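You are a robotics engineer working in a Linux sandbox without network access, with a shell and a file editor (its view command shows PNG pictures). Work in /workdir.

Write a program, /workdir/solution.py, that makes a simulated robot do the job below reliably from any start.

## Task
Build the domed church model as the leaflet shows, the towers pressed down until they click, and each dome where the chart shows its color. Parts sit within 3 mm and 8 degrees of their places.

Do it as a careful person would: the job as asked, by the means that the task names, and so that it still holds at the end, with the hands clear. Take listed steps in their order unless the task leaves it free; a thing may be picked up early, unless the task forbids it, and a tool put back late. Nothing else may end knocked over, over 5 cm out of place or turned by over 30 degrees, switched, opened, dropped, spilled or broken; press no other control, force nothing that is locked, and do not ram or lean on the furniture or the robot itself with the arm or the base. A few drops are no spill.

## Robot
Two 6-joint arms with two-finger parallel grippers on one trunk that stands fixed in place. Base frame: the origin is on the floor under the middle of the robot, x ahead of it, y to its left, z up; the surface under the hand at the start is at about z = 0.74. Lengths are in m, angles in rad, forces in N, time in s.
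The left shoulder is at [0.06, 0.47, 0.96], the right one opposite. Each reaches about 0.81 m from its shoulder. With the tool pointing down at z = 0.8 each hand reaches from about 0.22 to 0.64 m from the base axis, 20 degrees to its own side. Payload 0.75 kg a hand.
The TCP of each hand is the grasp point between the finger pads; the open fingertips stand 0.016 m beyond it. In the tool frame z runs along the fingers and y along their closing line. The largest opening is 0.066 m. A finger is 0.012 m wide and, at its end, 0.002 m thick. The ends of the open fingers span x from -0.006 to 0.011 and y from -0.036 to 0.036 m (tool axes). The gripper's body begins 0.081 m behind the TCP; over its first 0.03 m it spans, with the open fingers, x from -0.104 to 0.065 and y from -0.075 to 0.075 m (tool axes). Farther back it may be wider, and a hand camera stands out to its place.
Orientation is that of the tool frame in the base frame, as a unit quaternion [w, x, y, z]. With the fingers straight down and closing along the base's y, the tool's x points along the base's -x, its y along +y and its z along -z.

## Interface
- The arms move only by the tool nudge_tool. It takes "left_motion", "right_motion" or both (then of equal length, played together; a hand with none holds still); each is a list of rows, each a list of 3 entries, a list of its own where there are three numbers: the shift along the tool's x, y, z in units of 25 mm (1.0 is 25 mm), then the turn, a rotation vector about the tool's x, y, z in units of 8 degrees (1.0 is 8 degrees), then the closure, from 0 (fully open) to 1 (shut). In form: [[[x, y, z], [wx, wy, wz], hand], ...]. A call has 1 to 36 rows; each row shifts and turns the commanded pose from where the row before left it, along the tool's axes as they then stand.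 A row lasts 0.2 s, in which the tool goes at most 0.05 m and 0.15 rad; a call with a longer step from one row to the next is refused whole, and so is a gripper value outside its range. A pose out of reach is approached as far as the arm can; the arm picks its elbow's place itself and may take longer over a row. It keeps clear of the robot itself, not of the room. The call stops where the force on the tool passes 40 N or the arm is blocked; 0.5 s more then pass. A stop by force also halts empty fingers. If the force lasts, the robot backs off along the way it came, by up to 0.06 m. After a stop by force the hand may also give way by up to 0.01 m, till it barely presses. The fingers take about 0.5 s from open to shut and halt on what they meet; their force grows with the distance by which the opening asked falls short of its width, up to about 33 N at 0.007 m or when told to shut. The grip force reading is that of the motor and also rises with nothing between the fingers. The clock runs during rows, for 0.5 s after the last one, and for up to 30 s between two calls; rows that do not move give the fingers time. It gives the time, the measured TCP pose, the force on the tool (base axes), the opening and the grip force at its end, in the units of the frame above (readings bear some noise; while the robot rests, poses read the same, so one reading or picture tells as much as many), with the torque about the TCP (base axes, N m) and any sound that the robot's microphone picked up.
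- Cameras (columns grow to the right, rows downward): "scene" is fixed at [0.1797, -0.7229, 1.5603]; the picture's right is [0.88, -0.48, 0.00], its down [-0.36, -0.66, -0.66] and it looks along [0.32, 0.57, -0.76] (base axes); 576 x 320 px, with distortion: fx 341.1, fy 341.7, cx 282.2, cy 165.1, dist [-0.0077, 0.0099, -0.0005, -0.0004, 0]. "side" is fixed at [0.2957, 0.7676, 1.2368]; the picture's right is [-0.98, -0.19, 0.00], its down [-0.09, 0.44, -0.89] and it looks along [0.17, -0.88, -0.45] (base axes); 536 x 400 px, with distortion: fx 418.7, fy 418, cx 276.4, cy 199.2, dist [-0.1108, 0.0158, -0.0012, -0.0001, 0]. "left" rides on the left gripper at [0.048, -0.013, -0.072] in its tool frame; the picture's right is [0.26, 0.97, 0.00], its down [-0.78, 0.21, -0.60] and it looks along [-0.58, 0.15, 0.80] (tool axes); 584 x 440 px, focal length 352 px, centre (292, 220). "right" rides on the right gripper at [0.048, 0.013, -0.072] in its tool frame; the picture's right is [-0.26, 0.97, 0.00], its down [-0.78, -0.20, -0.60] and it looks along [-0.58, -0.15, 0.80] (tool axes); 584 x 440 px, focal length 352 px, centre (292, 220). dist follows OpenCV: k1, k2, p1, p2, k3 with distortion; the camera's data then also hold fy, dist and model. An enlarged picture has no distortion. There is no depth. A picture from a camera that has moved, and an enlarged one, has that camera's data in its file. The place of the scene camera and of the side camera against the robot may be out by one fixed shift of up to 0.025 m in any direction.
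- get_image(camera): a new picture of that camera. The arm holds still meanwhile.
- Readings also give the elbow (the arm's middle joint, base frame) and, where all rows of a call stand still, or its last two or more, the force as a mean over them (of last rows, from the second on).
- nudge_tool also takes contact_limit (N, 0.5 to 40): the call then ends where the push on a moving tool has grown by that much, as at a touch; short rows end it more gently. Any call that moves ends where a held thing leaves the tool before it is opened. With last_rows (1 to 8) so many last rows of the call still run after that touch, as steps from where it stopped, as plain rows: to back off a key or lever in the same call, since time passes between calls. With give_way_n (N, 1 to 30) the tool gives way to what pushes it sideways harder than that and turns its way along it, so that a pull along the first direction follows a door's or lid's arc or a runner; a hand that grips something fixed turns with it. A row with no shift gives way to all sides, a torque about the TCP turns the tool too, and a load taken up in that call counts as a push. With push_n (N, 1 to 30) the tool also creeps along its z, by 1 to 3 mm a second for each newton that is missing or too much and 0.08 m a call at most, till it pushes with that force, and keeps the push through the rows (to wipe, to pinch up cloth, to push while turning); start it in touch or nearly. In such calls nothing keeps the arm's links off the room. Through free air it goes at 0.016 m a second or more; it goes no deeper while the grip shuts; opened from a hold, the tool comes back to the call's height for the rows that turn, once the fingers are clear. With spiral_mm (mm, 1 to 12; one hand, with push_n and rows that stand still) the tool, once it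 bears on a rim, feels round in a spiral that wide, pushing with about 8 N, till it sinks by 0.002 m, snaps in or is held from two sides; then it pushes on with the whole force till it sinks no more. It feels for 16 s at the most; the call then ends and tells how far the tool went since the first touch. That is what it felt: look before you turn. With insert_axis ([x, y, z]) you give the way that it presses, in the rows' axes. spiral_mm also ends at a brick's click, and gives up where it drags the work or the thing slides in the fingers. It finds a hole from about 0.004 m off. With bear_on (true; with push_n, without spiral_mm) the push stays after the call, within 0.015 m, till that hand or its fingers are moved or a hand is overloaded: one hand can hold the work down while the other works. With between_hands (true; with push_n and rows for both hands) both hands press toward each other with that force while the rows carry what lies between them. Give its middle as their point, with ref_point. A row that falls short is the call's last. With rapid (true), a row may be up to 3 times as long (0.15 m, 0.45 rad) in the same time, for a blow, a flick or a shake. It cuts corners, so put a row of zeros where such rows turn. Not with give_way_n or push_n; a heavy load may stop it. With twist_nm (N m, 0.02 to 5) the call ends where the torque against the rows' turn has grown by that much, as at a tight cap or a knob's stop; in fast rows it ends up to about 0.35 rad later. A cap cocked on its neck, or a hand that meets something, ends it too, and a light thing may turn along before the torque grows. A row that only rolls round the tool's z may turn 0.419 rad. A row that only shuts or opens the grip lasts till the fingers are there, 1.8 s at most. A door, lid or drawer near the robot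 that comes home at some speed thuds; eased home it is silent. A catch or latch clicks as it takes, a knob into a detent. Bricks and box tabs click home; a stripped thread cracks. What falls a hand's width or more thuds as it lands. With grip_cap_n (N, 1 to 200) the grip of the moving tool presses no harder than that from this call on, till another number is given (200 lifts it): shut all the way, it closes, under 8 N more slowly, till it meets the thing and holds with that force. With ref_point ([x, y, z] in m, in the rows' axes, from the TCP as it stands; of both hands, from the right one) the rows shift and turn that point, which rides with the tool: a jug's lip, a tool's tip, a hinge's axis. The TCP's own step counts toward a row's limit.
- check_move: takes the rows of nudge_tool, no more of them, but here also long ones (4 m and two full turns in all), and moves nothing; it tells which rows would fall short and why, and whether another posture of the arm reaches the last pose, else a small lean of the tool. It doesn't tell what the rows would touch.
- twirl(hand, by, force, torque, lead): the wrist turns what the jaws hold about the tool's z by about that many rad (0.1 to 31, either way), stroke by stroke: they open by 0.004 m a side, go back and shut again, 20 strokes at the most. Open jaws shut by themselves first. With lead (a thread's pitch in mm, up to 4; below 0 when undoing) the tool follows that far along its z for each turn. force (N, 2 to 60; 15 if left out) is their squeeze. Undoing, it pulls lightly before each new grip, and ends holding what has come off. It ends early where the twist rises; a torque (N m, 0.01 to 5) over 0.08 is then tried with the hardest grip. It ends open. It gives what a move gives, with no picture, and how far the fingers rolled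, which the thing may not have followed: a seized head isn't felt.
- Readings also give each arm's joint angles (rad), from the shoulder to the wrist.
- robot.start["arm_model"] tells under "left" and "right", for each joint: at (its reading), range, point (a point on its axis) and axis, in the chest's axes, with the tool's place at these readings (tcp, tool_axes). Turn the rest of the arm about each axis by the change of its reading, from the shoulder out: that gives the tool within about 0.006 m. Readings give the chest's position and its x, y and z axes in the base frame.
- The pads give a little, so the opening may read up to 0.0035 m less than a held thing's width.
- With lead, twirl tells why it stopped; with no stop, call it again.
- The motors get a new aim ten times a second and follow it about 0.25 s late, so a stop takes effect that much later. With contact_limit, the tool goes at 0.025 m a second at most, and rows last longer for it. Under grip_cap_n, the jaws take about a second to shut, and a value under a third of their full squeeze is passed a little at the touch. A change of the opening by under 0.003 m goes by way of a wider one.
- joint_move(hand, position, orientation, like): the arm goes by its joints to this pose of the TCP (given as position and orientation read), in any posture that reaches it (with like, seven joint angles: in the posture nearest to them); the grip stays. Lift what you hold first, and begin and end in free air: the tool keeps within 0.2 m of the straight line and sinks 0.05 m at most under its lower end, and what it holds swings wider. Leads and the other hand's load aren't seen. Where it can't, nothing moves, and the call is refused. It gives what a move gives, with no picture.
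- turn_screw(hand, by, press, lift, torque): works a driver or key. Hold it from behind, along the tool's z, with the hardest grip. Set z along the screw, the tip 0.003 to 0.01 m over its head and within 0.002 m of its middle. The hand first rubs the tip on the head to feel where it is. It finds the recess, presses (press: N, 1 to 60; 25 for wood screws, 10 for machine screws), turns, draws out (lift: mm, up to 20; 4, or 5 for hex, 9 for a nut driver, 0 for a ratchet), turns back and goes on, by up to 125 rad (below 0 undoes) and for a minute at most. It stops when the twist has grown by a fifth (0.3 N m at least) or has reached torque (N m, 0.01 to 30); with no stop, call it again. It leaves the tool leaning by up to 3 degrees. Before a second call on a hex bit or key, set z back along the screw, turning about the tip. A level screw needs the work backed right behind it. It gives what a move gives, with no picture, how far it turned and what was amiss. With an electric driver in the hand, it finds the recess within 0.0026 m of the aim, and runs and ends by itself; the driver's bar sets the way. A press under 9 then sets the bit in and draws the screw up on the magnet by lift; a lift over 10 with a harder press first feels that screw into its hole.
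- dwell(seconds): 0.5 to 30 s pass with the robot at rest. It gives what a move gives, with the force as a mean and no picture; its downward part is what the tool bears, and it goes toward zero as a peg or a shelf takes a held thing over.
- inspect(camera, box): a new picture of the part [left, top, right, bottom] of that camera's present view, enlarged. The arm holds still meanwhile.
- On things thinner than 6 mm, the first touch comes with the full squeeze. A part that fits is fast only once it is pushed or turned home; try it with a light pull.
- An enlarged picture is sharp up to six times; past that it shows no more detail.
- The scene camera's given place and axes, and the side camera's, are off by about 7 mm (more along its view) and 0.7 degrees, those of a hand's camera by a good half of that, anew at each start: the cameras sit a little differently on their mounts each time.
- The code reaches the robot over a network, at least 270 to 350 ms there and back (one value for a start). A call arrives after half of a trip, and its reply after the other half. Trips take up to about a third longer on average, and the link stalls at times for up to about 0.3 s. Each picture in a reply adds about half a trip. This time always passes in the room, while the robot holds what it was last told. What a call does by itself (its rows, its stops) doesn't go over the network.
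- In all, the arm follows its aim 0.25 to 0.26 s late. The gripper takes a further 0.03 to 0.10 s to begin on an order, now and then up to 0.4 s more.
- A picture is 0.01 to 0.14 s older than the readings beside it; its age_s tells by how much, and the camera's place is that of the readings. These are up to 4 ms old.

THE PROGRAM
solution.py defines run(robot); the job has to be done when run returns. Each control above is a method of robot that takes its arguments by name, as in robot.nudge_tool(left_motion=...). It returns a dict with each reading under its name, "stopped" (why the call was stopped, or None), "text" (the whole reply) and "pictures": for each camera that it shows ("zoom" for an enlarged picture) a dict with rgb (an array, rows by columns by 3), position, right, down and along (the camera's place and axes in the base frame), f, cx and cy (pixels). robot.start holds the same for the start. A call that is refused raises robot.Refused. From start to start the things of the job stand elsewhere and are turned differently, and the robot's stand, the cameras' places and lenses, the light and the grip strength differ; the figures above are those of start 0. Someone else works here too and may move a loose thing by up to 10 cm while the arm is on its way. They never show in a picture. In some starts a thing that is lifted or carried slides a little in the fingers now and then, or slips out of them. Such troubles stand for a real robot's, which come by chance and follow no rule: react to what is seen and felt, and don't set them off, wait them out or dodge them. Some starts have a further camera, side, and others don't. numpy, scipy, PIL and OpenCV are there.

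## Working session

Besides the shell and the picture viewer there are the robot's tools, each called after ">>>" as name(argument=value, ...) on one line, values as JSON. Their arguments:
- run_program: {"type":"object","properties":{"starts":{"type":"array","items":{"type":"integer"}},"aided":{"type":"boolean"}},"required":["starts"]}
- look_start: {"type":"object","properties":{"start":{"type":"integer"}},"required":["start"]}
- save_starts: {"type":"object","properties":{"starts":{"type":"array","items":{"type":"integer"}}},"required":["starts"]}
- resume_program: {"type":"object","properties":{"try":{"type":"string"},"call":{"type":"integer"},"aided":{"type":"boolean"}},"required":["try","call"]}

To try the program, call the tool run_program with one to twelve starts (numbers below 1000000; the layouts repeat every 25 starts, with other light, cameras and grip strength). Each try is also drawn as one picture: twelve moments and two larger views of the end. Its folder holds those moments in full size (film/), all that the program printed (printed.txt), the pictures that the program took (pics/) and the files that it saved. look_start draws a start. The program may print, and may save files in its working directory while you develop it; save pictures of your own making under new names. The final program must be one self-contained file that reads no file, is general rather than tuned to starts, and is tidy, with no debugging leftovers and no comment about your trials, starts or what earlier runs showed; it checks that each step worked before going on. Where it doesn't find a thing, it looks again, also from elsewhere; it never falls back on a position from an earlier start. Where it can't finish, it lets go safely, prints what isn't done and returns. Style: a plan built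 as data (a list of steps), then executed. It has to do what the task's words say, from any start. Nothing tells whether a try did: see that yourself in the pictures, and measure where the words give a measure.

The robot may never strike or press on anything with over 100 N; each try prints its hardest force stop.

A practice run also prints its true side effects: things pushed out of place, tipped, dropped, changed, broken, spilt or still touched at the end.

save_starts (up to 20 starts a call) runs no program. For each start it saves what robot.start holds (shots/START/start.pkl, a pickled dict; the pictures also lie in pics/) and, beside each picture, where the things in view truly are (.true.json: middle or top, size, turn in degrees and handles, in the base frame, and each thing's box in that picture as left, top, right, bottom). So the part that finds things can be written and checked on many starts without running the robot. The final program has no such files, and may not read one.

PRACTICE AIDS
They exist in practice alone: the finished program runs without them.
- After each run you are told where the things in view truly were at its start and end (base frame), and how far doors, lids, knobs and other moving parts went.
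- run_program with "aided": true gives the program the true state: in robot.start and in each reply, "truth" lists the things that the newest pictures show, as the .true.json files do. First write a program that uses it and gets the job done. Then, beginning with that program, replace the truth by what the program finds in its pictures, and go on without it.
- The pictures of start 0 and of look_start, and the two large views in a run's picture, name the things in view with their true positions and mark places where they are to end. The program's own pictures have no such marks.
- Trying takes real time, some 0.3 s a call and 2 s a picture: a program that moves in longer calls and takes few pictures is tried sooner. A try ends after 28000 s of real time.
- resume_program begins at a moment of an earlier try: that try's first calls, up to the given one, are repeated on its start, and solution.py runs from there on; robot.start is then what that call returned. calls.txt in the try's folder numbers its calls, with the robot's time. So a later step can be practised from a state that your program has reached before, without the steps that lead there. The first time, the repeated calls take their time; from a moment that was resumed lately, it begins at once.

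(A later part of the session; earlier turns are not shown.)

```bash
cd /workdir; cat src/80_build*
```

```text
# ---------------------------------------------------------------------------
# Doing the work
# ---------------------------------------------------------------------------

# Where the left hand looks from: x, y, heading and lean (degrees); the right hand mirrors it
LOOKOUTS = np.array([(0.30, 0.05, 0, -10), (0.30, 0.28, 0, -15), (0.40, 0.18, 70, 0), (0.48, 0.24, 0, -5),
                     (0.42, 0.40, -60, 0), (0.55, 0.42, -110, 0), (0.52, 0.50, 0, -12), (0.30, 0.52, 0, -15)])
OTHER_LOOKOUTS = LOOKOUTS + (0.03, 0.05, -25, -3)

# Where the load is aimed at its peg, try by try: away from the shoulder, and across (mm)
TRIES = [(0, 0), (0, 0), (-1, 0), (1, 0), (0, 0.8), (0, -0.8), (-1.8, 0), (1.8, 0),
         (-1, 1), (-1, -1), (1, 1), (1, -1), (-2.8, 0), (2.8, 0)]
MOST_SETBACKS, MOST_MOVES = 16, 60


def lookout(hand, x, y, heading, lean):
    return pose([x, y * SIDE[hand], 1.05], pointing(heading * DEG * SIDE[hand], lean * DEG))


def aligned(frame, target, sided):
    """The target's pose, turned about its axis to be as near to the frame as the part's shape allows."""
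    turn = target[:3, :3].T @ frame[:3, :3]
    spin = np.arctan2(turn[1, 0] - turn[0, 1], turn[0, 0] + turn[1, 1])
    return target @ upright(np.zeros(3), spin - wrap(spin, np.pi / 4) if sided else spin)


def standoff(part, grip):
    """How far over the grip the fingers are well clear of the part."""
    kind = KINDS[part.kind]
    return (kind.radius if is_lying(part.frame) else kind.height - grip.height) * MM + 0.035


class Builder:
    def __init__(self, robot):
        self.calibration = Calibration(robot.start)
        self.arms = {hand: Arm(robot, hand, self.calibration) for hand in HANDS}
        self.planner = Planner(self.calibration)
        self.scene = None
        self.unseen = []  # built steps that the last look round did not bear out
        self.doubted = []  # steps whose sites have once seemed to be gone
        self.busy = "right"  # the hand that is not parked
        self.load = None  # the part in that hand, with its pose in the tool's axes
        self.grip = None  # where that part is held
        self.attempt = None  # the pose at which that hand is trying to take or fit a part
        self.moves = 0

    @property
    def arm(self):
        return self.arms[self.busy]

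    # --- getting about ---

    def outline(self):
        spheres = hand_spheres(self.busy, self.arm.opening())
        if self.load:
            spheres = np.vstack([spheres, part_spheres(KINDS[self.load.kind], self.load.frame)])
        return spheres

    def go(self, tool):
        arm = self.arm
        if self.scene is None:
            return arm.follow([arm.joints_for(tool)])
        for leg in self.planner.route(self.scene, arm.hand, arm.tool(), tool, self.outline()):
            if np.abs(leg - arm.joints()).max() > 0.01:
                arm.follow(leg, 0.04 if self.load else 0.07)

    def park(self):
        self.go(lookout(self.busy, *LOOKOUTS[-1]))

    def use(self, hand):
        if hand != self.busy:
            self.park()
            self.busy = hand

    def go_over(self, tool, height, scene):
        self.go(self.planner.vantage(scene, self.busy, tool, height, self.outline()))

    def hover(self, tool, height):
        """Goes to this height over the pose, from above, so that the joints are set for going on down."""
        for rise, step in ((height + 0.012, 0.02), (height, 0.01)):
            self.arm.slide(shifted(tool, UP * rise), step)

    def rise(self, height):
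        tool = self.arm.tool()
        self.arm.follow(self.planner.ascent(self.busy, tool, tool[2, 3] + height, 0)[1:], 0.025)

    # --- taking stock ---

    def look_around(self, lookouts):
        views = []
        for hand in HANDS:
            self.use(hand)
            for place in lookouts[::SIDE[hand]]:
                self.go(self.calibration.within_reach(hand, lookout(hand, *place)))
                if self.arm.closure:
                    self.arm.set_opening(FULL_OPENING)
                views.append(self.arm.look())
        return views

    def reframe(self, views):
        self.calibration.solve(6)
        for view in views:
            view.frame = self.calibration.camera(view.hand, view.joints)

    def calibrate(self, views):
        """Fits the arms' hidden errors to what they saw of their fingers, the base and the parts."""
        calibration = self.calibration
        own = {hand: [view for view in views if view.hand == hand] for hand in HANDS}
        for hand in HANDS:
            fingers = find_jaws(own[hand], spread(6 * MM, 0.6 * DEG)).frame
            calibration.mount[hand] = inverse(fingers)
            calibration.mount_prior[hand] = inverse(fingers), spread(1.5 * MM, 0.35 * DEG)
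            for view in own[hand]:
                view.foreground, view.hidden = [(view.foreground[0][0], fingers)], None
                view.frame = calibration.camera(hand, view.joints)
        fits = find_base(views)
        if {view.hand for view, _ in fits} != set(HANDS):
            raise Trouble("the base is not in sight")
        calibration.add(on_table(fits[0][0].frame @ fits[0][1].frame), fits)
        self.reframe(views)
        base = calibration.stands[0]
        for name, spot in find_parts(views, small_things(views, base), [step.kind for step in STEPS])[0]:
            calibration.add(*measure_part(views, name, pose(spot)))
        self.reframe(views)
        for hand in HANDS:
            for view in own[hand]:
                view.foreground = [(view.foreground[0][0], inverse(calibration.mount[hand]))]
            fingers = find_jaws(own[hand], spread(3 * MM, 0.1 * DEG)).frame
            calibration.jaws[hand] = calibration.mount[hand] @ fingers
            calibration.mount[hand] = inverse(fingers)
        return on_table(calibration.stands[0])

    def take_stock(self):
        """Looks the table over; if a part is not found, once more from elsewhere."""
        views, first = self.look_around(LOOKOUTS), self.scene is None
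        if first:
            base = self.calibrate(views)
            self.scene = Scene(base, (), (), [], *table_limits(views, base))
        self.scene, self.unseen = revised(self.scene, views, first)
        if self.scene.missing() or self.unseen:
            self.scene, self.unseen = revised(self.scene, self.look_around(OTHER_LOOKOUTS), False)

    # --- measuring at close range ---

    def see_part(self, part, doubt):
        """The part as it is before the open hand."""
        view, kind, others = self.arm.look(), KINDS[part.kind], self.scene.without(part).things()
        fit = fit_part(view, kind, part.frame, others, doubt)
        frame = view.frame @ fit.frame
        if fit.score < 0.08 or unlikeness(view, kind, frame, others) > 0.7:
            raise Trouble(f"the {part.kind} is not where it was")
        return Part(part.kind, aligned(part.frame, frame, kind.sided))

    def see_load(self, view):
        """Measures how the part lies in the fingers; False if that cannot be made out."""
        kind, held = KINDS[self.load.kind], self.load.frame
        play = 0.8 * DEG if kind.sided else 2.5 * DEG
        pivot, spin = lever(-held[:3, 2] * self.grip.height * MM), np.r_[0, 0, 0, held[:3, 2]]
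        covariance = (pivot @ spread([2.5 * MM, 0.6 * MM, 2.5 * MM], [play, 4 * DEG, play]) @ pivot.T
                      + np.outer(spin, spin) * (0 if kind.sided else 15 * DEG) ** 2)
        mount = self.calibration.mount[self.busy]
        axes = turned_axes(mount[:3, :3].T)
        fit = view.fit([(kind.solids, ALONE)], inverse(mount) @ held, axes @ covariance @ axes.T,
                       view.in_axes(self.scene.things()), levels=(8, 4, 2, 1))
        if fit.score > 0.04:
            self.load = Part(self.load.kind, mount @ fit.frame)
        return fit.score > 0.04

    def see_site(self, view, step, site, doubt, least):
        """Measures where the step's site is, from as much of the model as the view shows.

        A fit with less than the least score calls for a look round, but only once for each step.
        """
        others = [(KINDS[part.kind].solids, part.frame) for part in self.scene.loose]
        if self.load:
            others.append((KINDS[self.load.kind].solids, self.arm.tool() @ self.load.frame))
        model = [(solids, inverse(site_in_base(step)) @ place) for solids, place in self.scene.model()]
        fit = fit_in_room(view, model, site, spread(doubt, [0.3 * DEG, 0.3 * DEG, doubt / 0.2]), others,
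                          levels=(4, 2, 1) if doubt > 2 * MM else (2, 1))
        if fit.score < least and fit.seen > 250 and step not in self.doubted:
            self.doubted.append(step)
            raise Trouble("the base is not where it was")
        if fit.score < 0.15:
            return site
        site = view.frame @ fit.frame
        self.scene = self.scene._replace(base=on_table(on_table(site) @ inverse(site_in_base(step))))
        return site

    # --- handling ---

    def holds_well(self):
        opening = self.arm.opening()
        return opening > 0.001 and abs(opening + 0.0015 - self.grip.width * MM) < 0.005

    def check_grip(self):
        if not self.holds_well():
            raise Trouble(f"the {self.load.kind} is not held as it should be")

    def reach_for(self, part, hold):
        """Brings the open fingers down round the part; gives the part as seen from close by."""
        arm, play = self.arm, hold.grip.play * MM
        part = self.see_part(part, 5 * MM)
        for attempt in range(4):
            self.hover(part.frame @ hold.take, 0.014)
            part = self.see_part(part, 2 * MM)
            goal = carry(part.frame, UP * hold.grip.height * MM)
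            pads = carry(inverse(part.frame @ hold.take), goal)
            arm.descend(pads, goal, -0.8 * play)
            miss = carry(arm.tool(), pads) - goal
            if np.hypot(*miss[:2]) < 1.8 * MM and abs(miss[2]) < play * (1 + attempt / 5):
                return part
        raise Trouble(f"the fingers do not get round the {part.kind}")

    def pick(self, part, hold):
        self.use(hold.hand)
        arm, scene, self.grip = self.arm, self.scene, hold.grip
        arm.set_opening(grip_opening(hold.grip), rest=3)
        self.attempt = part.frame @ hold.take
        self.go_over(self.attempt, standoff(part, hold.grip), scene.without(part))
        self.scene = scene.without(part)
        try:
            part = self.reach_for(part, hold)
        except Trouble:
            self.scene = scene
            raise
        held = inverse(arm.tool()) @ part.frame
        arm.set_opening(hold.grip.width * MM + 0.003, rest=2)
        arm.set_opening(0, rest=5)
        self.load = Part(part.kind, shifted(held, [0, -carry(held, UP * hold.grip.height * MM)[1], 0]))
        self.check_grip()
        self.attempt = None
        self.rise(0.03)
        self.check_grip()

    def carrying(self, target):
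        """The tool's pose that puts the load at the target."""
        frame = aligned(self.arm.tool() @ self.load.frame, target, KINDS[self.load.kind].sided)
        return frame @ inverse(self.load.frame)

    def load_over(self, target):
        """The load's pose in the target's axes."""
        return inverse(target) @ self.arm.tool() @ self.load.frame

    def let_go(self):
        """Opens the fingers; gives the part as it was left."""
        part = Part(self.load.kind, self.arm.tool() @ self.load.frame)
        self.load = None
        self.arm.set_opening(self.arm.opening() + FINGER_ROOM + 0.001)
        return part

    def set_down(self, tool, frame):
        """Stands or lays the load at this pose on the table, with the tool about as given."""
        arm = self.arm
        self.attempt = tool
        self.go_over(tool, 0.04, self.scene)
        sure = self.see_load(arm.look()) and self.holds_well()
        self.hover(self.carrying(frame), 0.012 if sure else 0.03)
        trail = arm.trail()
        arm.descend(self.load.frame[:3, 3], frame[:3, 3], 0.003 if sure else 0.02)
        arm.relax(trail)
        if sure and (arm.tool() @ self.load.frame - frame)[2, 3] > 0.007:
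            raise Trouble(f"the {self.load.kind} does not get down to the table")
        part = self.let_go()
        self.rise(standoff(part, self.grip) - 0.012)
        self.scene = self.scene.with_part(Part(part.kind, part.frame if is_lying(frame) else on_table(part.frame)))

    def sight_on(self, step, site, doubt, least):
        self.check_grip()
        view = self.arm.look()
        if not self.see_load(view):
            raise Trouble(f"the {step.kind} cannot be made out in the fingers")
        return self.see_site(view, step, site, doubt, least)

    def thread(self, step, site):
        """Lowers the load on to its peg, with a new aim whenever it lands on top."""
        arm, peg, first = self.arm, step.peg * MM, site
        for aside in TRIES:
            self.hover(self.carrying(site), peg + 0.015)
            site = self.sight_on(step, shifted(first, (site - first)[:3, 3] * (1, 1, 0)), 1.2 * MM, 0.15)
            if tilt_of(self.load_over(site)) > 2.5 * DEG:
                self.hover(self.carrying(site), peg + 0.015)
            drift = arm.tool()[:3, 2] * (1, 1, 0) * 1.3  # a leaning hand gives way outwards as the part lands
            miss = rot(UP * azimuth(self.busy, site[:3, 3])) @ np.r_[aside, 0] - drift
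            trail = arm.trail()
            arm.descend(self.load.frame[:3, 3], carry(site, UP * peg) + miss * MM, peg + 0.003)
            if self.load_over(site)[2, 3] < peg - 0.004:
                return site
            arm.relax(trail)
            self.rise(0.012)
        raise Trouble(f"the {step.kind} does not go on to its peg")

    def mount(self, hold, step):
        arm, site, clicks = self.arm, self.scene.site(step), step.kind.endswith("tower")
        self.attempt = site @ hold.put
        self.go_over(self.attempt, step.peg * MM + 0.04, self.scene)
        arm.heard = []
        site = self.thread(step, self.sight_on(step, site, 4 * MM, 0.24))
        for _ in range(6 if clicks else 2):
            if not (arm.clicked() if clicks else self.load_over(site)[2, 3] < 1.5 * MM):
                arm.press(4)
        if clicks and not arm.clicked():
            raise Trouble(f"the {step.kind} does not click")
        part, before = self.let_go(), self.scene
        self.scene = before.with_steps([step])
        if not self.sits_well(step, site) or clicks and not arm.clicked():
            self.scene = before.with_part(part)
            raise Trouble(f"the {step.kind} does not sit well")
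        self.rise(standoff(part, self.grip) - 0.012)

    def sits_well(self, step, site):
        """Whether the part between the open fingers is seen to be down on its peg."""
        view, kind, others = self.arm.look(), KINDS[step.kind], self.scene.without_step(step).things()
        site = self.see_site(view, step, site, 2 * MM, 0)
        fit = fit_in_room(view, [(kind.solids, ALONE)], site, spread([MM, MM, 4 * MM], 1.5 * DEG), others)
        frame = view.frame @ fit.frame
        off = inverse(site) @ frame
        return unlikeness(view, kind, frame, others) < 0.75 and off[2, 3] < 4.5 * MM and tilt_of(off) < 7 * DEG

    # --- the job ---

    def clear_hand(self):
        """Gets the hand empty and out from among the parts."""
        if self.load and self.arm.opening() > 0.001:
            kind = KINDS[self.load.kind]
            if not self.holds_well() and kind.tip:  # it has slid down, and hangs by its top
                drop = kind.tip.height - self.grip.height
                self.load, self.grip = Part(self.load.kind, self.load.frame @ pose(-UP * drop * MM)), kind.tip
            self.rise(0.035)
            frame = self.planner.way_aside(self.scene, self.busy, self.load, self.grip)
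            self.set_down(frame @ inverse(self.load.frame), frame)
        self.load = None
        if self.arm.tool()[2, 3] < 0.97:
            self.rise(0.05)

    def carry_out(self, move):
        self.moves += 1
        self.pick(move.part, move.hold)
        if isinstance(move.goal, Step):
            self.mount(move.hold, move.goal)
        else:
            self.set_down(move.goal @ move.hold.put, move.goal)
        self.attempt = None

    def work(self):
        """Looks the table over and does the steps that are left, until it sees that none is."""
        self.take_stock()
        while len(self.scene.built) < len(STEPS):
            for stage in PLAN:
                while todo := [step for step in stage if step not in self.scene.built]:
                    if self.moves > MOST_MOVES:
                        return
                    self.carry_out(self.planner.next_move(self.scene, todo))
            self.take_stock()

    def succeeds(self, *actions):
        """Does these in turn, and notes the trouble if one fails."""
        try:
            for action in actions:
                action()
        except Trouble as trouble:
            print("Setback:", trouble)
            if self.attempt is not None:
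                self.planner.failures.append((self.busy, self.attempt))
            self.attempt = None
            return False
        return True

    def build(self):
        any(self.succeeds(self.clear_hand, self.work) for _ in range(MOST_SETBACKS))
        any(self.succeeds(self.clear_hand, self.park) for _ in range(3))
        built = self.scene.built if self.scene else ()
        if left := [step.kind for step in STEPS if step not in built or step in self.unseen]:
            print("Not done, or not seen to be:", ", ".join(left))
        else:
            print("The model is built.")


def run(robot):
    Builder(robot).build()
```

```bash
cd /workdir; cat dev/trace.py; echo ------; cat dev/lib2.py; echo ------; cat dev/see2.py; echo -----; cat dev/stat.py; cat /tmp/ed.py; cat dev/build.sh
```

```text
# ---- tracing (development only)
import pickle,time,traceback,resource
np.set_printoptions(precision=1,suppress=True,linewidth=220)
_L=[]; _S={'n':-1,'b':None,'fits':[],'un':[]}
def _plain(sc): return sc and (sc.base,[STEPS.index(s) for s in sc.built],[tuple(p) for p in sc.loose],sc.clutter,sc.table_edge,sc.easel_foot)
def _say(*a): print('%4.0f'%max(x.reply['t'] for x in _S['b'].arms.values()),*a,flush=True)
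def _tw(a,b):
    e=twist_between(a,b); return '(%.1f %.1f %.1f|%.1f %.1f %.1f)'%(*e[:3]/MM,*e[3:]/DEG)
def _wrap(cls,name,after=None,before=None):
    f=getattr(cls,name)
    def g(self,*a,**k):
        m=before(self,*a,**k) if before else None
        r=f(self,*a,**k)
        if after: after(self,m,r,*a,**k)
        return r
    setattr(cls,name,g)
def _view(self,m,v,P):
    b=_S['b']; _S['n']+=1
    _L.append(dict(n=_S['n'],hand=self.hand,jpg=cv2.imencode('.jpg',P['rgb'],[cv2.IMWRITE_JPEG_QUALITY,93,cv2.IMWRITE_JPEG_SAMPLING_FACTOR,0x111111])[1],lens=(P['f'],P['cx'],P['cy']),white=np.median(P['rgb'].reshape(-1,3)[::50]/np.maximum(v.colour.reshape(-1,3)[::50],1e-3),0),frame=v.frame,joints=v.joints,opening=self.opening(),
        mount=self.calibration.mount[self.hand],scene=_plain(b.scene),load=b.load and tuple(b.load),calls=[],t=self.reply['t']))
_wrap(Arm,'view_of',_view)
def _look(self):
    r=self.robot.get_image(camera=self.hand); v=self.view_of(r['pictures'][self.hand]); _L[-1]['truth']=r.get('truth'); return v
Arm.look=_look
_wrap(View,'fit',lambda s,m,r,*a,**k:_S['fits'].append(r) or _S['fits'].__delitem__(slice(0,-5)))
_un=unlikeness
def unlikeness(*a,**k):
    r=_un(*a,**k); _S['un']=_S['un'][-5:]+[r]; return r
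_it=is_there
def is_there(views,name,frame,others):
    _S['un']=[]; r=_it(views,name,frame,others); np.median(_S['un'] or 1)>0.45 and _S.setdefault('there',[]).append('%s%s:%.2f/%d'%('' if r else 'GONE ',name[:4],np.median(_S['un'] or 0),len(_S['un']))); return r
_wrap(Builder,'__init__',before=lambda s,*a:_S.update(b=s))
def _sp(s,m,r,part,doubt):
    _say('  #%d part'%_S['n'],_tw(part.frame,r.frame),'s%.2f u%.2f'%(max(f.score for f in _S['fits'][-(3 if KINDS[part.kind].sided and not is_lying(part.frame) else 1):]),_S['un'][-1])); _L[-1]['calls'].append(('part',tuple(part),r.frame))
_wrap(Builder,'see_part',_sp)
def _sl(s,m,r,view):
    a,b=m.frame,s.load.frame; g=UP*s.grip.height*MM
    _say('  #%d load'%_S['n'],(carry(b,g)-carry(a,g))/MM,'tilt',np.cross(a[:3,2],b[:3,2])/DEG,'s%.2f w%.1f'%(_S['fits'][-1].score,s.arm.opening()/MM)); _L[-1]['calls'].append(('load',tuple(m),s.load.frame))
_wrap(Builder,'see_load',_sl,lambda s,v:s.load)
def _ss(s,m,r,view,step,site,doubt,least):
    _S['site']=r; _say('  #%d site'%_S['n'],_tw(site,r),'s%.2f n%d'%(_S['fits'][-1].score,_S['fits'][-1].seen)); _L[-1]['calls'].append(('site',STEPS.index(step),site,doubt,r))
_wrap(Builder,'see_site',_ss)
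_F=lambda s:'F%s %s'%(np.round(s.reply[s.hand+'_ft_force']).astype(int),s.reply.get('heard') or '')
def _off(s):
    b=_S['b']; st=_S.get('site'); 
    if st is None or not b.load: return ''
    e=(s.tool()@b.load.frame)[:3,3]-st[:3,3]; az=azimuth(s.hand,st[:3,3]); e=rot(-UP*az)@e/MM
    return 'foot r%.1f t%.1f z%.1f'%tuple(e)
def _db(s,point,goal,beyond): _S['hop']=(point,goal,[]); _L[-1]['goal']=goal; _pl(s,0,0)
def _da(s,m,r,*a):
    l=np.array(_S['hop'][2]); _S['hop']=None; i=np.argmax(l[:,2]<1.5) if (l[:,2]<1.5).any() else -1
    _say('    descend n%d land r%.1f t%.1f | end r%.1f t%.1f z%.1f | free %.1f F%.1f'%(len(l),*l[i,:2],*l[-1,:3],l[l[:,2]>3,3].max(initial=-9),l[-1,3]),*s.heard[-2:]); _S.setdefault('stairs',[]).append((_S['n'],l))
_wrap(Arm,'descend',_da,_db)
def _pl(s,m,r,*a,**k):
    if _S.get('hop'): p,g,l=_S['hop']; l.append([*rot(-UP*azimuth(s.hand,g))@(carry(s.tool(),p)-g)/MM,s.reply[s.hand+'_ft_force'][2]])
    h=s.reply.get('heard')
    if a: _S.setdefault('plays',[]).append((s.reply['t'],s.hand,s.aim[:3].astype('f4'),read_tool(s.reply,s.hand)[:3].astype('f4'),s.lead.astype('f4'),np.float32(s.reply[s.hand+'_ft_force']),len(a[0]),bool(_S['b'].load),s.reply['text'][:s.reply['text'].find('t:')][:300]))
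    if h and h!='snap' and a: _say('    HEARD',h)
_wrap(Arm,'play',_pl)
def _cm(s,m,r,step,*a):
    r or _say('  NOT SITTING')
    f=_S['fits'][-1]; o=inverse(_S['site'])@_L[-1]['frame']@f.frame; _say('  #%d mounted s%.2f u%.2f'%(_S['n'],f.score,_S['un'][-1]),o[:3,3]/MM,'tilt %.1f'%(tilt_of(o)/DEG))
_wrap(Builder,'sits_well',_cm)
_wrap(Arm,'press',lambda s,m,r,f:_say('    press',f,_off(s),_F(s)),lambda s,f:s.tool())
_wrap(Builder,'pick',None,lambda s,p,h:_S.update(site=None) or _say('PICK',p.kind,'LYING'*int(is_lying(p.frame)),(p.frame[:2,3]/MM).round(),h.hand,'TIP'*(h.grip is KINDS[p.kind].tip),'lean %s (%s) cost %.1f'%(_lr(p.frame@h.take),_lr(h.take),h.cost)))
def _lr(T): return '%.0f/%.0f'%(np.arccos(np.clip(-T[2,2],-1,1))/DEG*(1 if T[2,0]<0 else -1),np.arcsin(T[2,1])/DEG)
_wrap(Builder,'check_grip',None,lambda s:s.attempt is not None and _S.get('site') is None and _say('    w%.1f'%(s.arm.opening()/MM)))
_wrap(Arm,'take_aim_from_reading',None,lambda s:hasattr(s,'aim') and _say('    RE-AIM',_tw(read_tool(s.reply,s.hand),s.aim)))
_wrap(Builder,'mount',None,lambda s,h,st:_say('MOUNT',st.kind,(s.scene.site(st)[:3,3]/MM).round()))
_wrap(Builder,'set_down',None,lambda s,h,F:_say('SET DOWN',(F[:2,3]/MM).round(),'LYING'*int(is_lying(F))))
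_wrap(Builder,'take_stock',lambda s,m,r:_say('STOCK #%d base'%_S['n'],(s.scene.base[:2,3]/MM).round(),'%.0f'%(yaw_of(s.scene.base)/DEG),len(s.scene.built),'built',len(s.scene.loose),'loose',[(p.kind,(carry(p.frame,UP*KINDS[p.kind].height/2*MM)/MM).round().tolist(),round(np.arctan2(*p.frame[1::-1,2])/DEG)) for p in s.scene.loose if is_lying(p.frame)],'missing',s.scene.missing(),len(s.scene.clutter),'clutter',*_S.pop('there',[])) or _dump())
_T=Trouble.__init__
def _ti(s,*a): _T(s,*a); _S['hop']=None; _S['b'] and _say('TROUBLE',str(a[0])[:90],'#%d'%_S['n'],'scores',[round(float(f.score),2) for f in _S['fits'][-3:]],'u',np.round(_S['un'][-1:],2).tolist(),'tool',(_S['b'].arm.tool()[:3,3]/MM).round(),'w%.1f'%(_S['b'].arm.opening()/MM))
Trouble.__init__=_ti
def _dump(): pickle.dump((_L,_S['b'].calibration.__dict__|{'sightings':[]},_S.get('stairs'),_plain(_S['b'].scene),_S.get('plays')),open('log.pkl','wb'))
_run=run
def run(robot):
    import sys; out=sys.stdout; sys.stdout=open('trace.txt','w'); t0=time.time()
    try: _run(robot)
    except Exception: traceback.print_exc(file=sys.stdout); raise
    finally:
        sys.stdout.close(); sys.stdout=out; b=_S['b']; _dump()
        T=open('trace.txt').read().split('\n')
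        print('built',b.scene and len(b.scene.built),'pics',len(_L),'real %.0fs cpu %.0fs mem %d'%(time.time()-t0,time.process_time(),resource.getrusage(0).ru_maxrss/1e3),*[l[:75] for l in T if 'TROUBLE' in l][:6],T[-2][:100],sep='; ')
------
import sys,os,pickle,time,glob,json
sys.path.insert(0,'/workdir/dev')
for f in sorted(glob.glob('/workdir/src/*.py')):
    exec(compile(open(f).read(),f,'exec'))
np.set_printoptions(precision=3,suppress=True,linewidth=200)
def load_log(run):
    out=[]
    for e in pickle.load(open(f'/workdir/runs/{run}/log.pkl','rb')):
        if e[0]=='skip': continue
        tag,h,r,P,tw=e; P=dict(P); P['rgb']=cv2.imdecode(P['rgb'],-1); out.append((tag,h,r,P,tw))
    return out
def load_start(n): return pickle.load(open(f'/workdir/shots/{n}/start.pkl','rb'))
def tile(ims,cols,path='/workdir/pics/m.png',scale=1.0):
    ims=[cv2.resize(i,None,fx=scale,fy=scale,interpolation=cv2.INTER_AREA) if scale!=1 else i for i in ims]
    h=max(i.shape[0] for i in ims); w=max(i.shape[1] for i in ims)
    out=np.zeros((h*((len(ims)+cols-1)//cols),w*cols,3),np.uint8)
    for k,i in enumerate(ims): out[k//cols*h:k//cols*h+i.shape[0],k%cols*w:k%cols*w+i.shape[1]]=i
    cv2.imwrite(path,out[:,:,::-1])
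def u8(a,gain=(182,165,140)): return np.clip(a*gain,0,255).astype(np.uint8)
def overlay(view,things,crop=True,size=(584,440),margin=10):
    lens=view.lens
    if crop:
        lo,hi=lens.window(np.vstack([carry(things[0][1],s.corners*MM) for s in things[0][0]]),margin)
        c=(lo+hi)/2; k=min(size[0]/max((hi-lo)[0],1),size[1]/max((hi-lo)[1],1))
    else: c=lens.size/2; k=size[0]/lens.size[0]
    M=np.array([[k,0,size[0]/2-k*c[0]],[0,k,size[1]/2-k*c[1]]])
    im=cv2.warpAffine(view.colour,M,size,flags=cv2.INTER_CUBIC)
    L=Lens(lens.f*k,*(M@np.r_[lens.centre,1]),*size)
    d=draw(L,list(things)+view.foreground,view.frame[2,:3])
    a,b=u8(im),u8(d.colour)
    e=cv2.Canny(b,40,80)>0
    o=a.copy(); o[e]=(0,255,255)
    return a,o,b
class FakeRobot:
    def __init__(s,start): s.start=start
def replay(run):
    n=int(run.split('start')[1]); st=load_start(n); c=Calibration(st); rb=FakeRobot(st); A={h:Arm(rb,h,c) for h in HANDS}; V=[]
    for tag,h,r,P,tw in load_log(run):
        A[h].reply=r; v=A[h].view_of(P); v.tag=tag; V.append(v)
    return st,c,A,V
RUNS=[os.path.basename(p) for p in sorted(glob.glob('/workdir/runs/01[89]_start*'))]
def truth(n):
    d={}
    for f in glob.glob(f'/workdir/shots/{n}/pics/*.true.json'):
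        j=json.load(open(f)); j=j if isinstance(j,list) else j['things']
        for t in j: d[(t['name'],tuple(np.round(t['centre'],3)))]=t
    return list(d.values())
def cmap(a): return cv2.applyColorMap(np.uint8(np.clip(a[::-1,::-1],0,1)*255),cv2.COLORMAP_VIRIDIS)[:,:,::-1]
def load_run(run):
    L,cd=pickle.load(open(f'/workdir/runs/{run}/log.pkl','rb'))[:2]; c=Calibration.__new__(Calibration); c.__dict__=cd; return L,c
def view_from(e):
    rgb=cv2.imdecode(e['jpg'],-1); f,cx,cy=e['lens']
    v=View((rgb/e['white']).astype(np.float32),Lens(f,cx-.5,cy-.5,rgb.shape[1],rgb.shape[0]),e['frame'],[(finger_solids(e['opening']),inverse(e['mount']))])
    v.hand,v.joints,v.bare=e['hand'],e['joints'],bare_table(v); return v
def scene_from(e):
    s=e['scene']; return s and Scene(s[0],tuple(STEPS[i] for i in s[1]),tuple(Part(*p) for p in s[2]),*s[3:])
def things_of(e):
    "things in the camera's axes as measured in this picture"
    sc=scene_from(e); C=inverse(e['frame']); first=[]; load=e['load']
    for c in e['calls']:
        if c[0]=='load': load=(c[1][0],c[2])
        if c[0]=='site': sc=sc._replace(base=c[-1]@inverse(site_in_base(STEPS[c[1]])))
        if c[0]=='part': first.append((KINDS[c[1][0]].solids,C@c[2]))
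    if load: first.insert(0,(KINDS[load[0]].solids,inverse(e['mount'])@load[1]))
    return first+[(s,C@f) for s,f in sc.things()]
------
exec(open('/workdir/dev/lib2.py').read())
# usage: see2.py mode run:n ...
mode=sys.argv[1]; ims=[]; cache={}
for a in sys.argv[2:]:
    run,n=a.split(':'); run=run if 'start' in run else os.environ.get('R','033')+'_start'+run
    if run not in cache: cache={run:load_run(run)}
    e=cache[run][0][int(n)]; v=view_from(e); r=overlay(v,things_of(e),crop='c' in mode,margin=45)
    for k,im in zip('aob',r):
        if k in mode:
            im=np.ascontiguousarray(im[::-1,::-1]); cv2.putText(im,a,(5,20),0,0.7,(255,0,0),2); ims.append(im)
tile(ims,min(len(ims),3 if len(ims)%3==0 else 4 if len(ims)>4 else 2),scale=1.0 if len(ims)<=6 else 0.75)
-----
import sys,glob,re,collections,numpy as np
R=sys.argv[1]; T=collections.defaultdict(list); M=collections.defaultdict(list); P=collections.defaultdict(list)
cls=lambda k:'small' if k.split()[0] in('pink','purple','teal','yellow') else 'large' if k.split()[0] in('red','blue','green','orange') else k.split()[0]
for f in sorted(glob.glob(f'/workdir/runs/{R}_start*/trace.txt')):
    cur=None
    for l in open(f):
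        m=re.match(r'\s*\d+ (PICK|MOUNT|SET DOWN|STOCK|TROUBLE) ?([a-z]+ ?[a-z]*)?',l)
        if m:
            cur=None
            if m[1]=='MOUNT': cur=[0]; T[cls(m[2])].append(cur); k=cls(m[2])
            if m[1]=='PICK': cur=[0]; P[cls(m[2])].append(cur)
        elif 'descend' in l and cur: cur[0]+=1
        m=re.search(r'mounted s(\S+) u(\S+) \[(.*)\] tilt (\S+)',l)
        if m: M[k].append([float(m[1]),float(m[2]),*map(float,m[3].split()),float(m[4])])
for k in T:
    a=np.array(M[k]); print(k,'tries',sorted(collections.Counter(t[0] for t in T[k]).items()),'| picks',sorted(collections.Counter(t[0] for t in P[k]).items()))
    if len(a): print('     mounted: s min %.2f u max %.2f xy max %.1f z %.1f..%.1f (med %.1f) tilt med %.1f max %.1f'%(a[:,0].min(),a[:,1].max(),np.hypot(a[:,2],a[:,3]).max(),a[:,4].min(),a[:,4].max(),np.median(a[:,4]),np.median(a[:,5]),a[:,5].max()))
def sub(path,old,new):
    path='/workdir/src/'+[f for f in __import__('os').listdir('/workdir/src') if f.startswith(path)][0]
    s=open(path).read(); assert old in s,(path,old[:70]); open(path,'w').write(s.replace(old,new,1))
#!/bin/bash
# usage: dev/build.sh extra files...
cd /workdir; cat src/*.py "$@" > solution.py; python -c "import ast;ast.parse(open('solution.py').read())"
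```

```bash
cd /workdir; ls runs | tail -30; ls runs/039*; df -h /workdir | tail -1; grep -n "" runs/039_start7/trace.txt | sed -n 40,110p | cut -c1-220
```

```text
035_start22
035_start23
036_start10
036_start13
036_start20
036_start24
036_start9
037_start0
037_start10
037_start12
037_start13
037_start18
037_start20
037_start21
037_start24
037_start4
037_start9
038_start12
038_start20
038_start9
039_start1
039_start11
039_start14
039_start15
039_start2
039_start3
039_start5
039_start6
039_start7
039_start8
runs/039_start1:
calls.txt
film
film.png
log.pkl
pics
printed.txt
solution.py
trace.txt

runs/039_start11:
calls.txt
film
film.png
log.pkl
pics
printed.txt
solution.py
trace.txt

runs/039_start14:
calls.txt
film
film.png
log.pkl
pics
printed.txt
solution.py
trace.txt

runs/039_start15:
calls.txt
film
film.png
log.pkl
pics
printed.txt
solution.py
trace.txt

runs/039_start2:
calls.txt
film
film.png
log.pkl
pics
printed.txt
solution.py
trace.txt

runs/039_start3:
calls.txt
film
film.png
log.pkl
pics
printed.txt
solution.py
trace.txt

runs/039_start5:
calls.txt
film
film.png
log.pkl
pics
printed.txt
solution.py
trace.txt

runs/039_start6:
calls.txt
film
film.png
log.pkl
pics
printed.txt
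solution.py
trace.txt

runs/039_start7:
calls.txt
film
film.png
log.pkl
pics
printed.txt
solution.py
trace.txt

runs/039_start8:
calls.txt
film
film.png
log.pkl
pics
printed.txt
solution.py
trace.txt
/dev/vda        252G  5.1G   77G   7% /
40: 351   #29 site (-0.4 0.2 0.4|0.1 -0.1 -0.1) s0.43 n900
41: 370     descend n16 land r-0.4 t-0.1 | end r0.2 t-0.4 z-11.1 | free 0.8 F7.2 snap
42: 372   #30 site (-0.1 0.1 -0.5|-0.2 0.0 -0.0) s0.36 n900
43: 372   #30 mounted s0.36 u0.23 [ 0.  -0.1  1.3] tilt 1.2
44: 376 PICK short tower  [648. 325.] left  lean 10/0 (10/0) cost 0.8
45: 400   #31 part (-1.7 -0.3 0.9|-0.1 -0.5 -0.2) s0.52 u0.22
46: 406   #32 part (0.3 -0.3 0.2|-0.1 -0.4 -0.2) s0.33 u0.39
47: 413     descend n6 land r-1.5 t1.0 | end r-1.5 t1.0 z1.5 | free 1.5 F1.0 snap
48: 416     w27.7
49: 418 MOUNT short tower [488.  71. 774.]
50: 425     w27.7
51: 425   #33 load [ 0.5 -0.4 -0.3] tilt [-0.3 -0.2  0. ] s0.34 w27.7
52: 425   #33 site (0.4 0.1 1.1|-0.2 0.1 0.0) s0.45 n900
53: 430   #34 load [-0.1  0.   0. ] tilt [-0.1 -0.3  0. ] s0.32 w27.7
54: 430   #34 site (-0.0 0.4 0.1|-0.2 0.2 -0.1) s0.35 n900
55: 450     descend n16 land r0.5 t-0.7 | end r0.4 t-0.4 z-10.8 | free 1.0 F6.8 snap
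56: 452   #35 site (0.1 -0.2 -0.4|0.0 -0.3 0.0) s0.35 n900
57: 452   #35 mounted s0.35 u0.20 [-0.2  0.   1.6] tilt 1.3
58: 455 PICK tall tower  [ 706. -340.] right  lean 50/0 (50/0) cost 4.5
59: 480   #36 part (-0.4 -0.1 1.3|-0.2 0.1 -0.4) s0.74 u0.08
60: 489   #37 part (-0.4 0.5 0.6|-0.0 0.2 0.7) s0.45 u0.19
61: 499     descend n8 land r-0.2 t0.1 | end r-0.2 t0.1 z0.1 | free 2.3 F0.8 snap
62: 502     w33.3
63: 505 MOUNT tall tower [628.  -0. 774.]
64: 534     w33.3
65: 534   #38 load [1.  0.2 0.2] tilt [-0.3  0.2  0.4] s0.46 w33.3
66: 534   #38 site (-0.2 0.3 1.1|0.1 0.1 0.0) s0.63 n900
67: 546   #39 load [-0.1 -0.   0. ] tilt [ 0.   0.1 -0. ] s0.43 w33.3
68: 546   #39 site (0.8 0.2 0.0|0.1 -0.1 0.3) s0.39 n900
69: 566     descend n16 land r-0.3 t0.4 | end r0.9 t-0.4 z-11.0 | free 0.8 F5.4 snap
70: 568   #40 site (0.1 -0.2 0.4|-0.2 0.2 -0.3) s0.39 n900
71: 568   #40 mounted s0.45 u0.26 [-0.1  0.   0.6] tilt 0.2
72: 572 PICK tall tower  [ 689. -219.] right  lean 30/0 (30/0) cost 1.7
73: 585   #41 part (-0.6 0.5 1.2|-0.0 0.3 -0.1) s0.69 u0.08
74: 593   #42 part (-0.1 0.3 0.3|-0.0 0.2 -0.0) s0.49 u0.16
75: 599     descend n5 land r-1.0 t-0.6 | end r-1.0 t-0.6 z1.7 | free 1.2 F0.9 snap
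76: 602     w33.4
77: 605 MOUNT tall tower [558. -69. 774.]
78: 625     w33.4
79: 625   #43 load [ 0.9  0.  -0.3] tilt [ 0.2  0.3 -0.1] s0.43 w33.4
80: 625   #43 site (-0.7 -0.2 0.5|0.1 -0.1 -0.1) s0.47 n900
81: 632   #44 load [ 0.  0. -0.] tilt [ 0.  -0.1 -0. ] s0.42 w33.4
82: 632   #44 site (-0.3 -0.4 0.1|-0.0 -0.0 0.1) s0.47 n900
83: 652     descend n16 land r0.1 t-0.3 | end r1.1 t-0.6 z-11.0 | free 1.1 F9.1 snap
84: 654   #45 site (-0.3 -0.1 1.1|0.0 0.3 0.1) s0.45 n900
85: 654   #45 mounted s0.45 u0.16 [-0.2 -0.1 -0.1] tilt 0.4
86: 657 PICK tall tower  [468. 355.] left  lean 20/0 (20/0) cost 1.1
87: 680   #46 part (-1.4 -0.3 0.7|-0.3 0.3 0.1) s0.60 u0.13
88: 687   #47 part (-0.1 0.2 0.8|0.1 0.2 -0.1) s0.52 u0.15
89: 695     descend n7 land r-2.4 t0.2 | end r-2.4 t0.2 z1.0 | free 2.2 F0.6 snap
90: 700   #48 part (-0.1 -0.1 -0.2|-0.0 0.0 -0.0) s0.52 u0.15
91: 708     descend n6 land r-0.7 t-0.6 | end r-0.7 t-0.6 z1.9 | free 2.1 F1.8 snap
92: 711     w33.2
93: 714 MOUNT tall tower [558.  70. 774.]
94: 729     w33.2
95: 729   #49 load [ 0.1 -0.1 -0.4] tilt [ 0.  -0.1 -0. ] s0.43 w33.2
96: 729   #49 site (0.1 0.5 2.8|0.2 0.5 0.0) s0.49 n900
97: 736   #50 load [-0.  -0.   0.1] tilt [-0.   0.1  0. ] s0.42 w33.2
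98: 736   #50 site (0.5 -0.2 -0.8|-0.1 -0.1 -0.1) s0.45 n900
99: 757     descend n17 land r1.1 t-0.5 | end r0.6 t0.4 z-12.3 | free 0.3 F10.0 snap
100: 759   #51 site (-0.1 0.3 0.3|-0.3 0.0 -0.1) s0.44 n900
101: 759   #51 mounted s0.44 u0.15 [-0.1  0.2  0.1] tilt 0.2
102: 762 PICK tall tower  [584. 359.] left  lean 20/0 (20/0) cost 1.0
103: 775   #52 part (-1.3 0.2 0.7|-0.1 0.3 -0.0) s0.59 u0.15
104: 782   #53 part (0.1 -0.4 0.5|-0.2 0.1 -0.2) s0.47 u0.23
105: 789     descend n6 land r-2.0 t-0.5 | end r-2.0 t-0.5 z2.0 | free 1.6 F1.0 snap
106: 793   #54 part (0.2 -0.1 -0.1|-0.0 0.0 -0.1) s0.47 u0.23
107: 803     descend n8 land r0.1 t-0.4 | end r0.1 t-0.4 z0.9 | free 1.5 F1.3 snap
108: 806     w33.3
109: 809 MOUNT tall tower [488.   1. 774.]
110: 829     w33.3
```

```bash
cd /workdir; sed -n 108,175p runs/039_start7/trace.txt | cut -c1-200; R=039 python dev/see2.py ao 7:55 7:56 7:58
```

```text
 806     w33.3
 809 MOUNT tall tower [488.   1. 774.]
 829     w33.3
 829   #55 load [-0.6 -0.1 -1. ] tilt [ 0.4  3.9 -0.2] s0.10 w33.3
 829   #55 site (-0.1 0.1 2.2|0.2 0.2 0.1) s0.48 n900
 834   #56 load [-0.2  0.1 -0.8] tilt [ 0.3 -0.1 -0.1] s0.09 w33.3
 834   #56 site (0.1 -0.1 -0.3|-0.1 -0.1 0.0) s0.47 n900
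 843     descend n7 land r2.0 t-0.5 | end r2.0 t-0.5 z11.9 | free 13.5 F13.5 snap
 846     HEARD pop
 850   #57 load [ 1.4 -0.1 -3.8] tilt [-0.3 -3.6  0.1] s0.14 w33.3
 850   #57 site (-0.0 0.2 -0.2|0.0 -0.1 0.0) s0.46 n900
 858     descend n2 land r0.4 t0.1 | end r0.4 t0.1 z14.7 | free 10.3 F10.3 pop snap
 861     HEARD pop
 864   #58 load [ 0.7 -0.1 -0.7] tilt [-0.2 -2.7  0.1] s0.13 w33.3
 864   #58 site (-0.6 0.4 -0.1|-0.0 -0.2 -0.0) s0.45 n900
 872     descend n2 land r1.9 t0.2 | end r1.9 t0.2 z14.9 | free 10.2 F10.2 pop snap
 876     HEARD pop
 880   #59 load [-0.1 -0.1 -1. ] tilt [ 0.1  1.8 -0. ] s0.13 w33.3
 880   #59 site (0.5 -0.3 -0.6|-0.1 -0.2 -0.1) s0.46 n900
 880     descend n1 land r4.6 t-4.2 | end r4.6 t-4.2 z27.2 | free 12.3 F12.3 snap pop
 888   #60 load [ 0.4 -0.   0.1] tilt [-0.2 -3.8  0.1] s0.13 w33.3
 888   #60 site (-0.4 0.2 -0.2|-0.1 -0.2 -0.1) s0.45 n900
 893     HEARD pop
 895     descend n1 land r0.5 t-0.5 | end r0.5 t-0.5 z14.8 | free 9.8 F9.8 pop snap
 898     HEARD pop
 902   #61 load [-1.3 -0.   2.3] tilt [ 0.   3.1 -0. ] s0.08 w33.3
 902   #61 site (0.2 -0.4 -0.3|-0.1 -0.2 -0.1) s0.46 n900
 910     descend n7 land r3.1 t-3.0 | end r3.1 t-3.0 z25.8 | free 10.6 F10.6 snap pop
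 917   #62 load [ 1.2  0.1 -2.1] tilt [-0.1 -3.4  0. ] s0.12 w33.3
 917   #62 site (-0.2 0.4 -0.0|-0.2 -0.1 -0.2) s0.47 n900
 925     descend n2 land r2.3 t0.3 | end r2.3 t0.3 z14.6 | free 10.4 F10.4 pop snap
 928     HEARD pop
 932   #63 load [-0.3  0.   0.5] tilt [-0.7 -1.4  0.2] s0.10 w33.4
 932   #63 site (-0.2 0.4 -0.0|-0.1 -0.1 -0.2) s0.46 n900
 939     descend n6 land r0.9 t-0.3 | end r0.9 t-0.3 z14.0 | free 10.0 F10.0 pop snap
 942     HEARD pop
 946   #64 load [ 7.3 -0.4 17.8] tilt [-0.3 -2.9  0.1] s0.11 w33.4
 946   #64 site (0.2 -0.5 0.1|-0.2 0.0 -0.2) s0.50 n900
 972     descend n15 land r2.3 t-0.2 | end r2.3 t-0.2 z7.0 | free 11.0 F11.0 snap pop
 981   #65 load [-2.2  0.7  5.9] tilt [ 0.  -0.9  0. ] s0.34 w33.6
 981   #65 site (-0.1 0.4 0.4|-0.2 0.1 -0.2) s0.52 n900
1001     descend n16 land r0.3 t0.4 | end r1.6 t0.6 z-10.5 | free 0.1 F4.8 snap pop
1003     press 4 foot r-0.4 t-0.2 z1.4 F[ 7 -6  8] 
1004     press 4 foot r-4.3 t1.1 z1.9 F[ 2 -1  6] 
1006     press 4 foot r-4.7 t1.1 z1.8 F[ 2 -1 11] 
1008     press 4 foot r-5.1 t1.6 z1.8 F[ 5 -5 16] 
1010     press 4 foot r-5.7 t1.8 z1.8 F[ 6 -4 16] 
1012     press 4 foot r-6.7 t2.2 z1.2 F[ 2 -2 18] 
1012 TROUBLE the tall tower does not click #65 scores [0.5, 0.34, 0.52] u [0.23000000417232513] tool [484.   8. 855.] w33.4
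Setback: the tall tower does not click
1015     RE-AIM (-5.1 -5.4 15.6|-1.1 -0.6 -0.4)
1016 SET DOWN [311.  90.] 
1028   #66 load [-4.7 -0.4 -0.5] tilt [ -0.2 -12.7   0.3] s0.11 w33.4
1044     descend n7 land r3.5 t0.5 | end r3.5 t0.5 z5.9 | free 11.7 F11.7 snap pop
1151 STOCK #82 base [539.  -8.] -1 7 built 13 loose [] missing [] 4 clutter tall:0.66/5
1151 PICK tall tower  [313.  88.] left TIP lean -0/0 (-0/0) cost 2.1
1176   #83 part (10.3 -9.7 1.4|-0.1 0.2 0.3) s0.52 u0.22
1181   #84 part (0.0 0.2 0.8|0.0 -0.0 0.0) s0.49 u0.29
1190     descend n8 land r0.4 t0.3 | end r0.4 t0.3 z0.7 | free 1.3 F0.7 snap pop
1194     w8.9
1196 SET DOWN [401. 150.] 
1204   #85 load [-0.3 -0.1 -0.7] tilt [ 0.3 -0.3 -0. ] s0.45 w8.9
1218     descend n8 land r1.1 t0.5 | end r1.1 t0.5 z1.8 | free 0.9 F5.7 snap pop
1224 PICK tall tower  [403. 149.] left  lean 20/0 (20/0) cost 1.1
1235   #86 part (-1.2 0.6 1.5|-0.1 0.4 -0.1) s0.61 u0.15
1241   #87 part (-0.1 -0.2 0.5|-0.1 0.1 -0.0) s0.49 u0.22
1250     descend n8 land r1.2 t-0.5 | end r1.2 t-0.5 z1.4 | free 1.3 F0.9 snap pop
1254     w33.4
```

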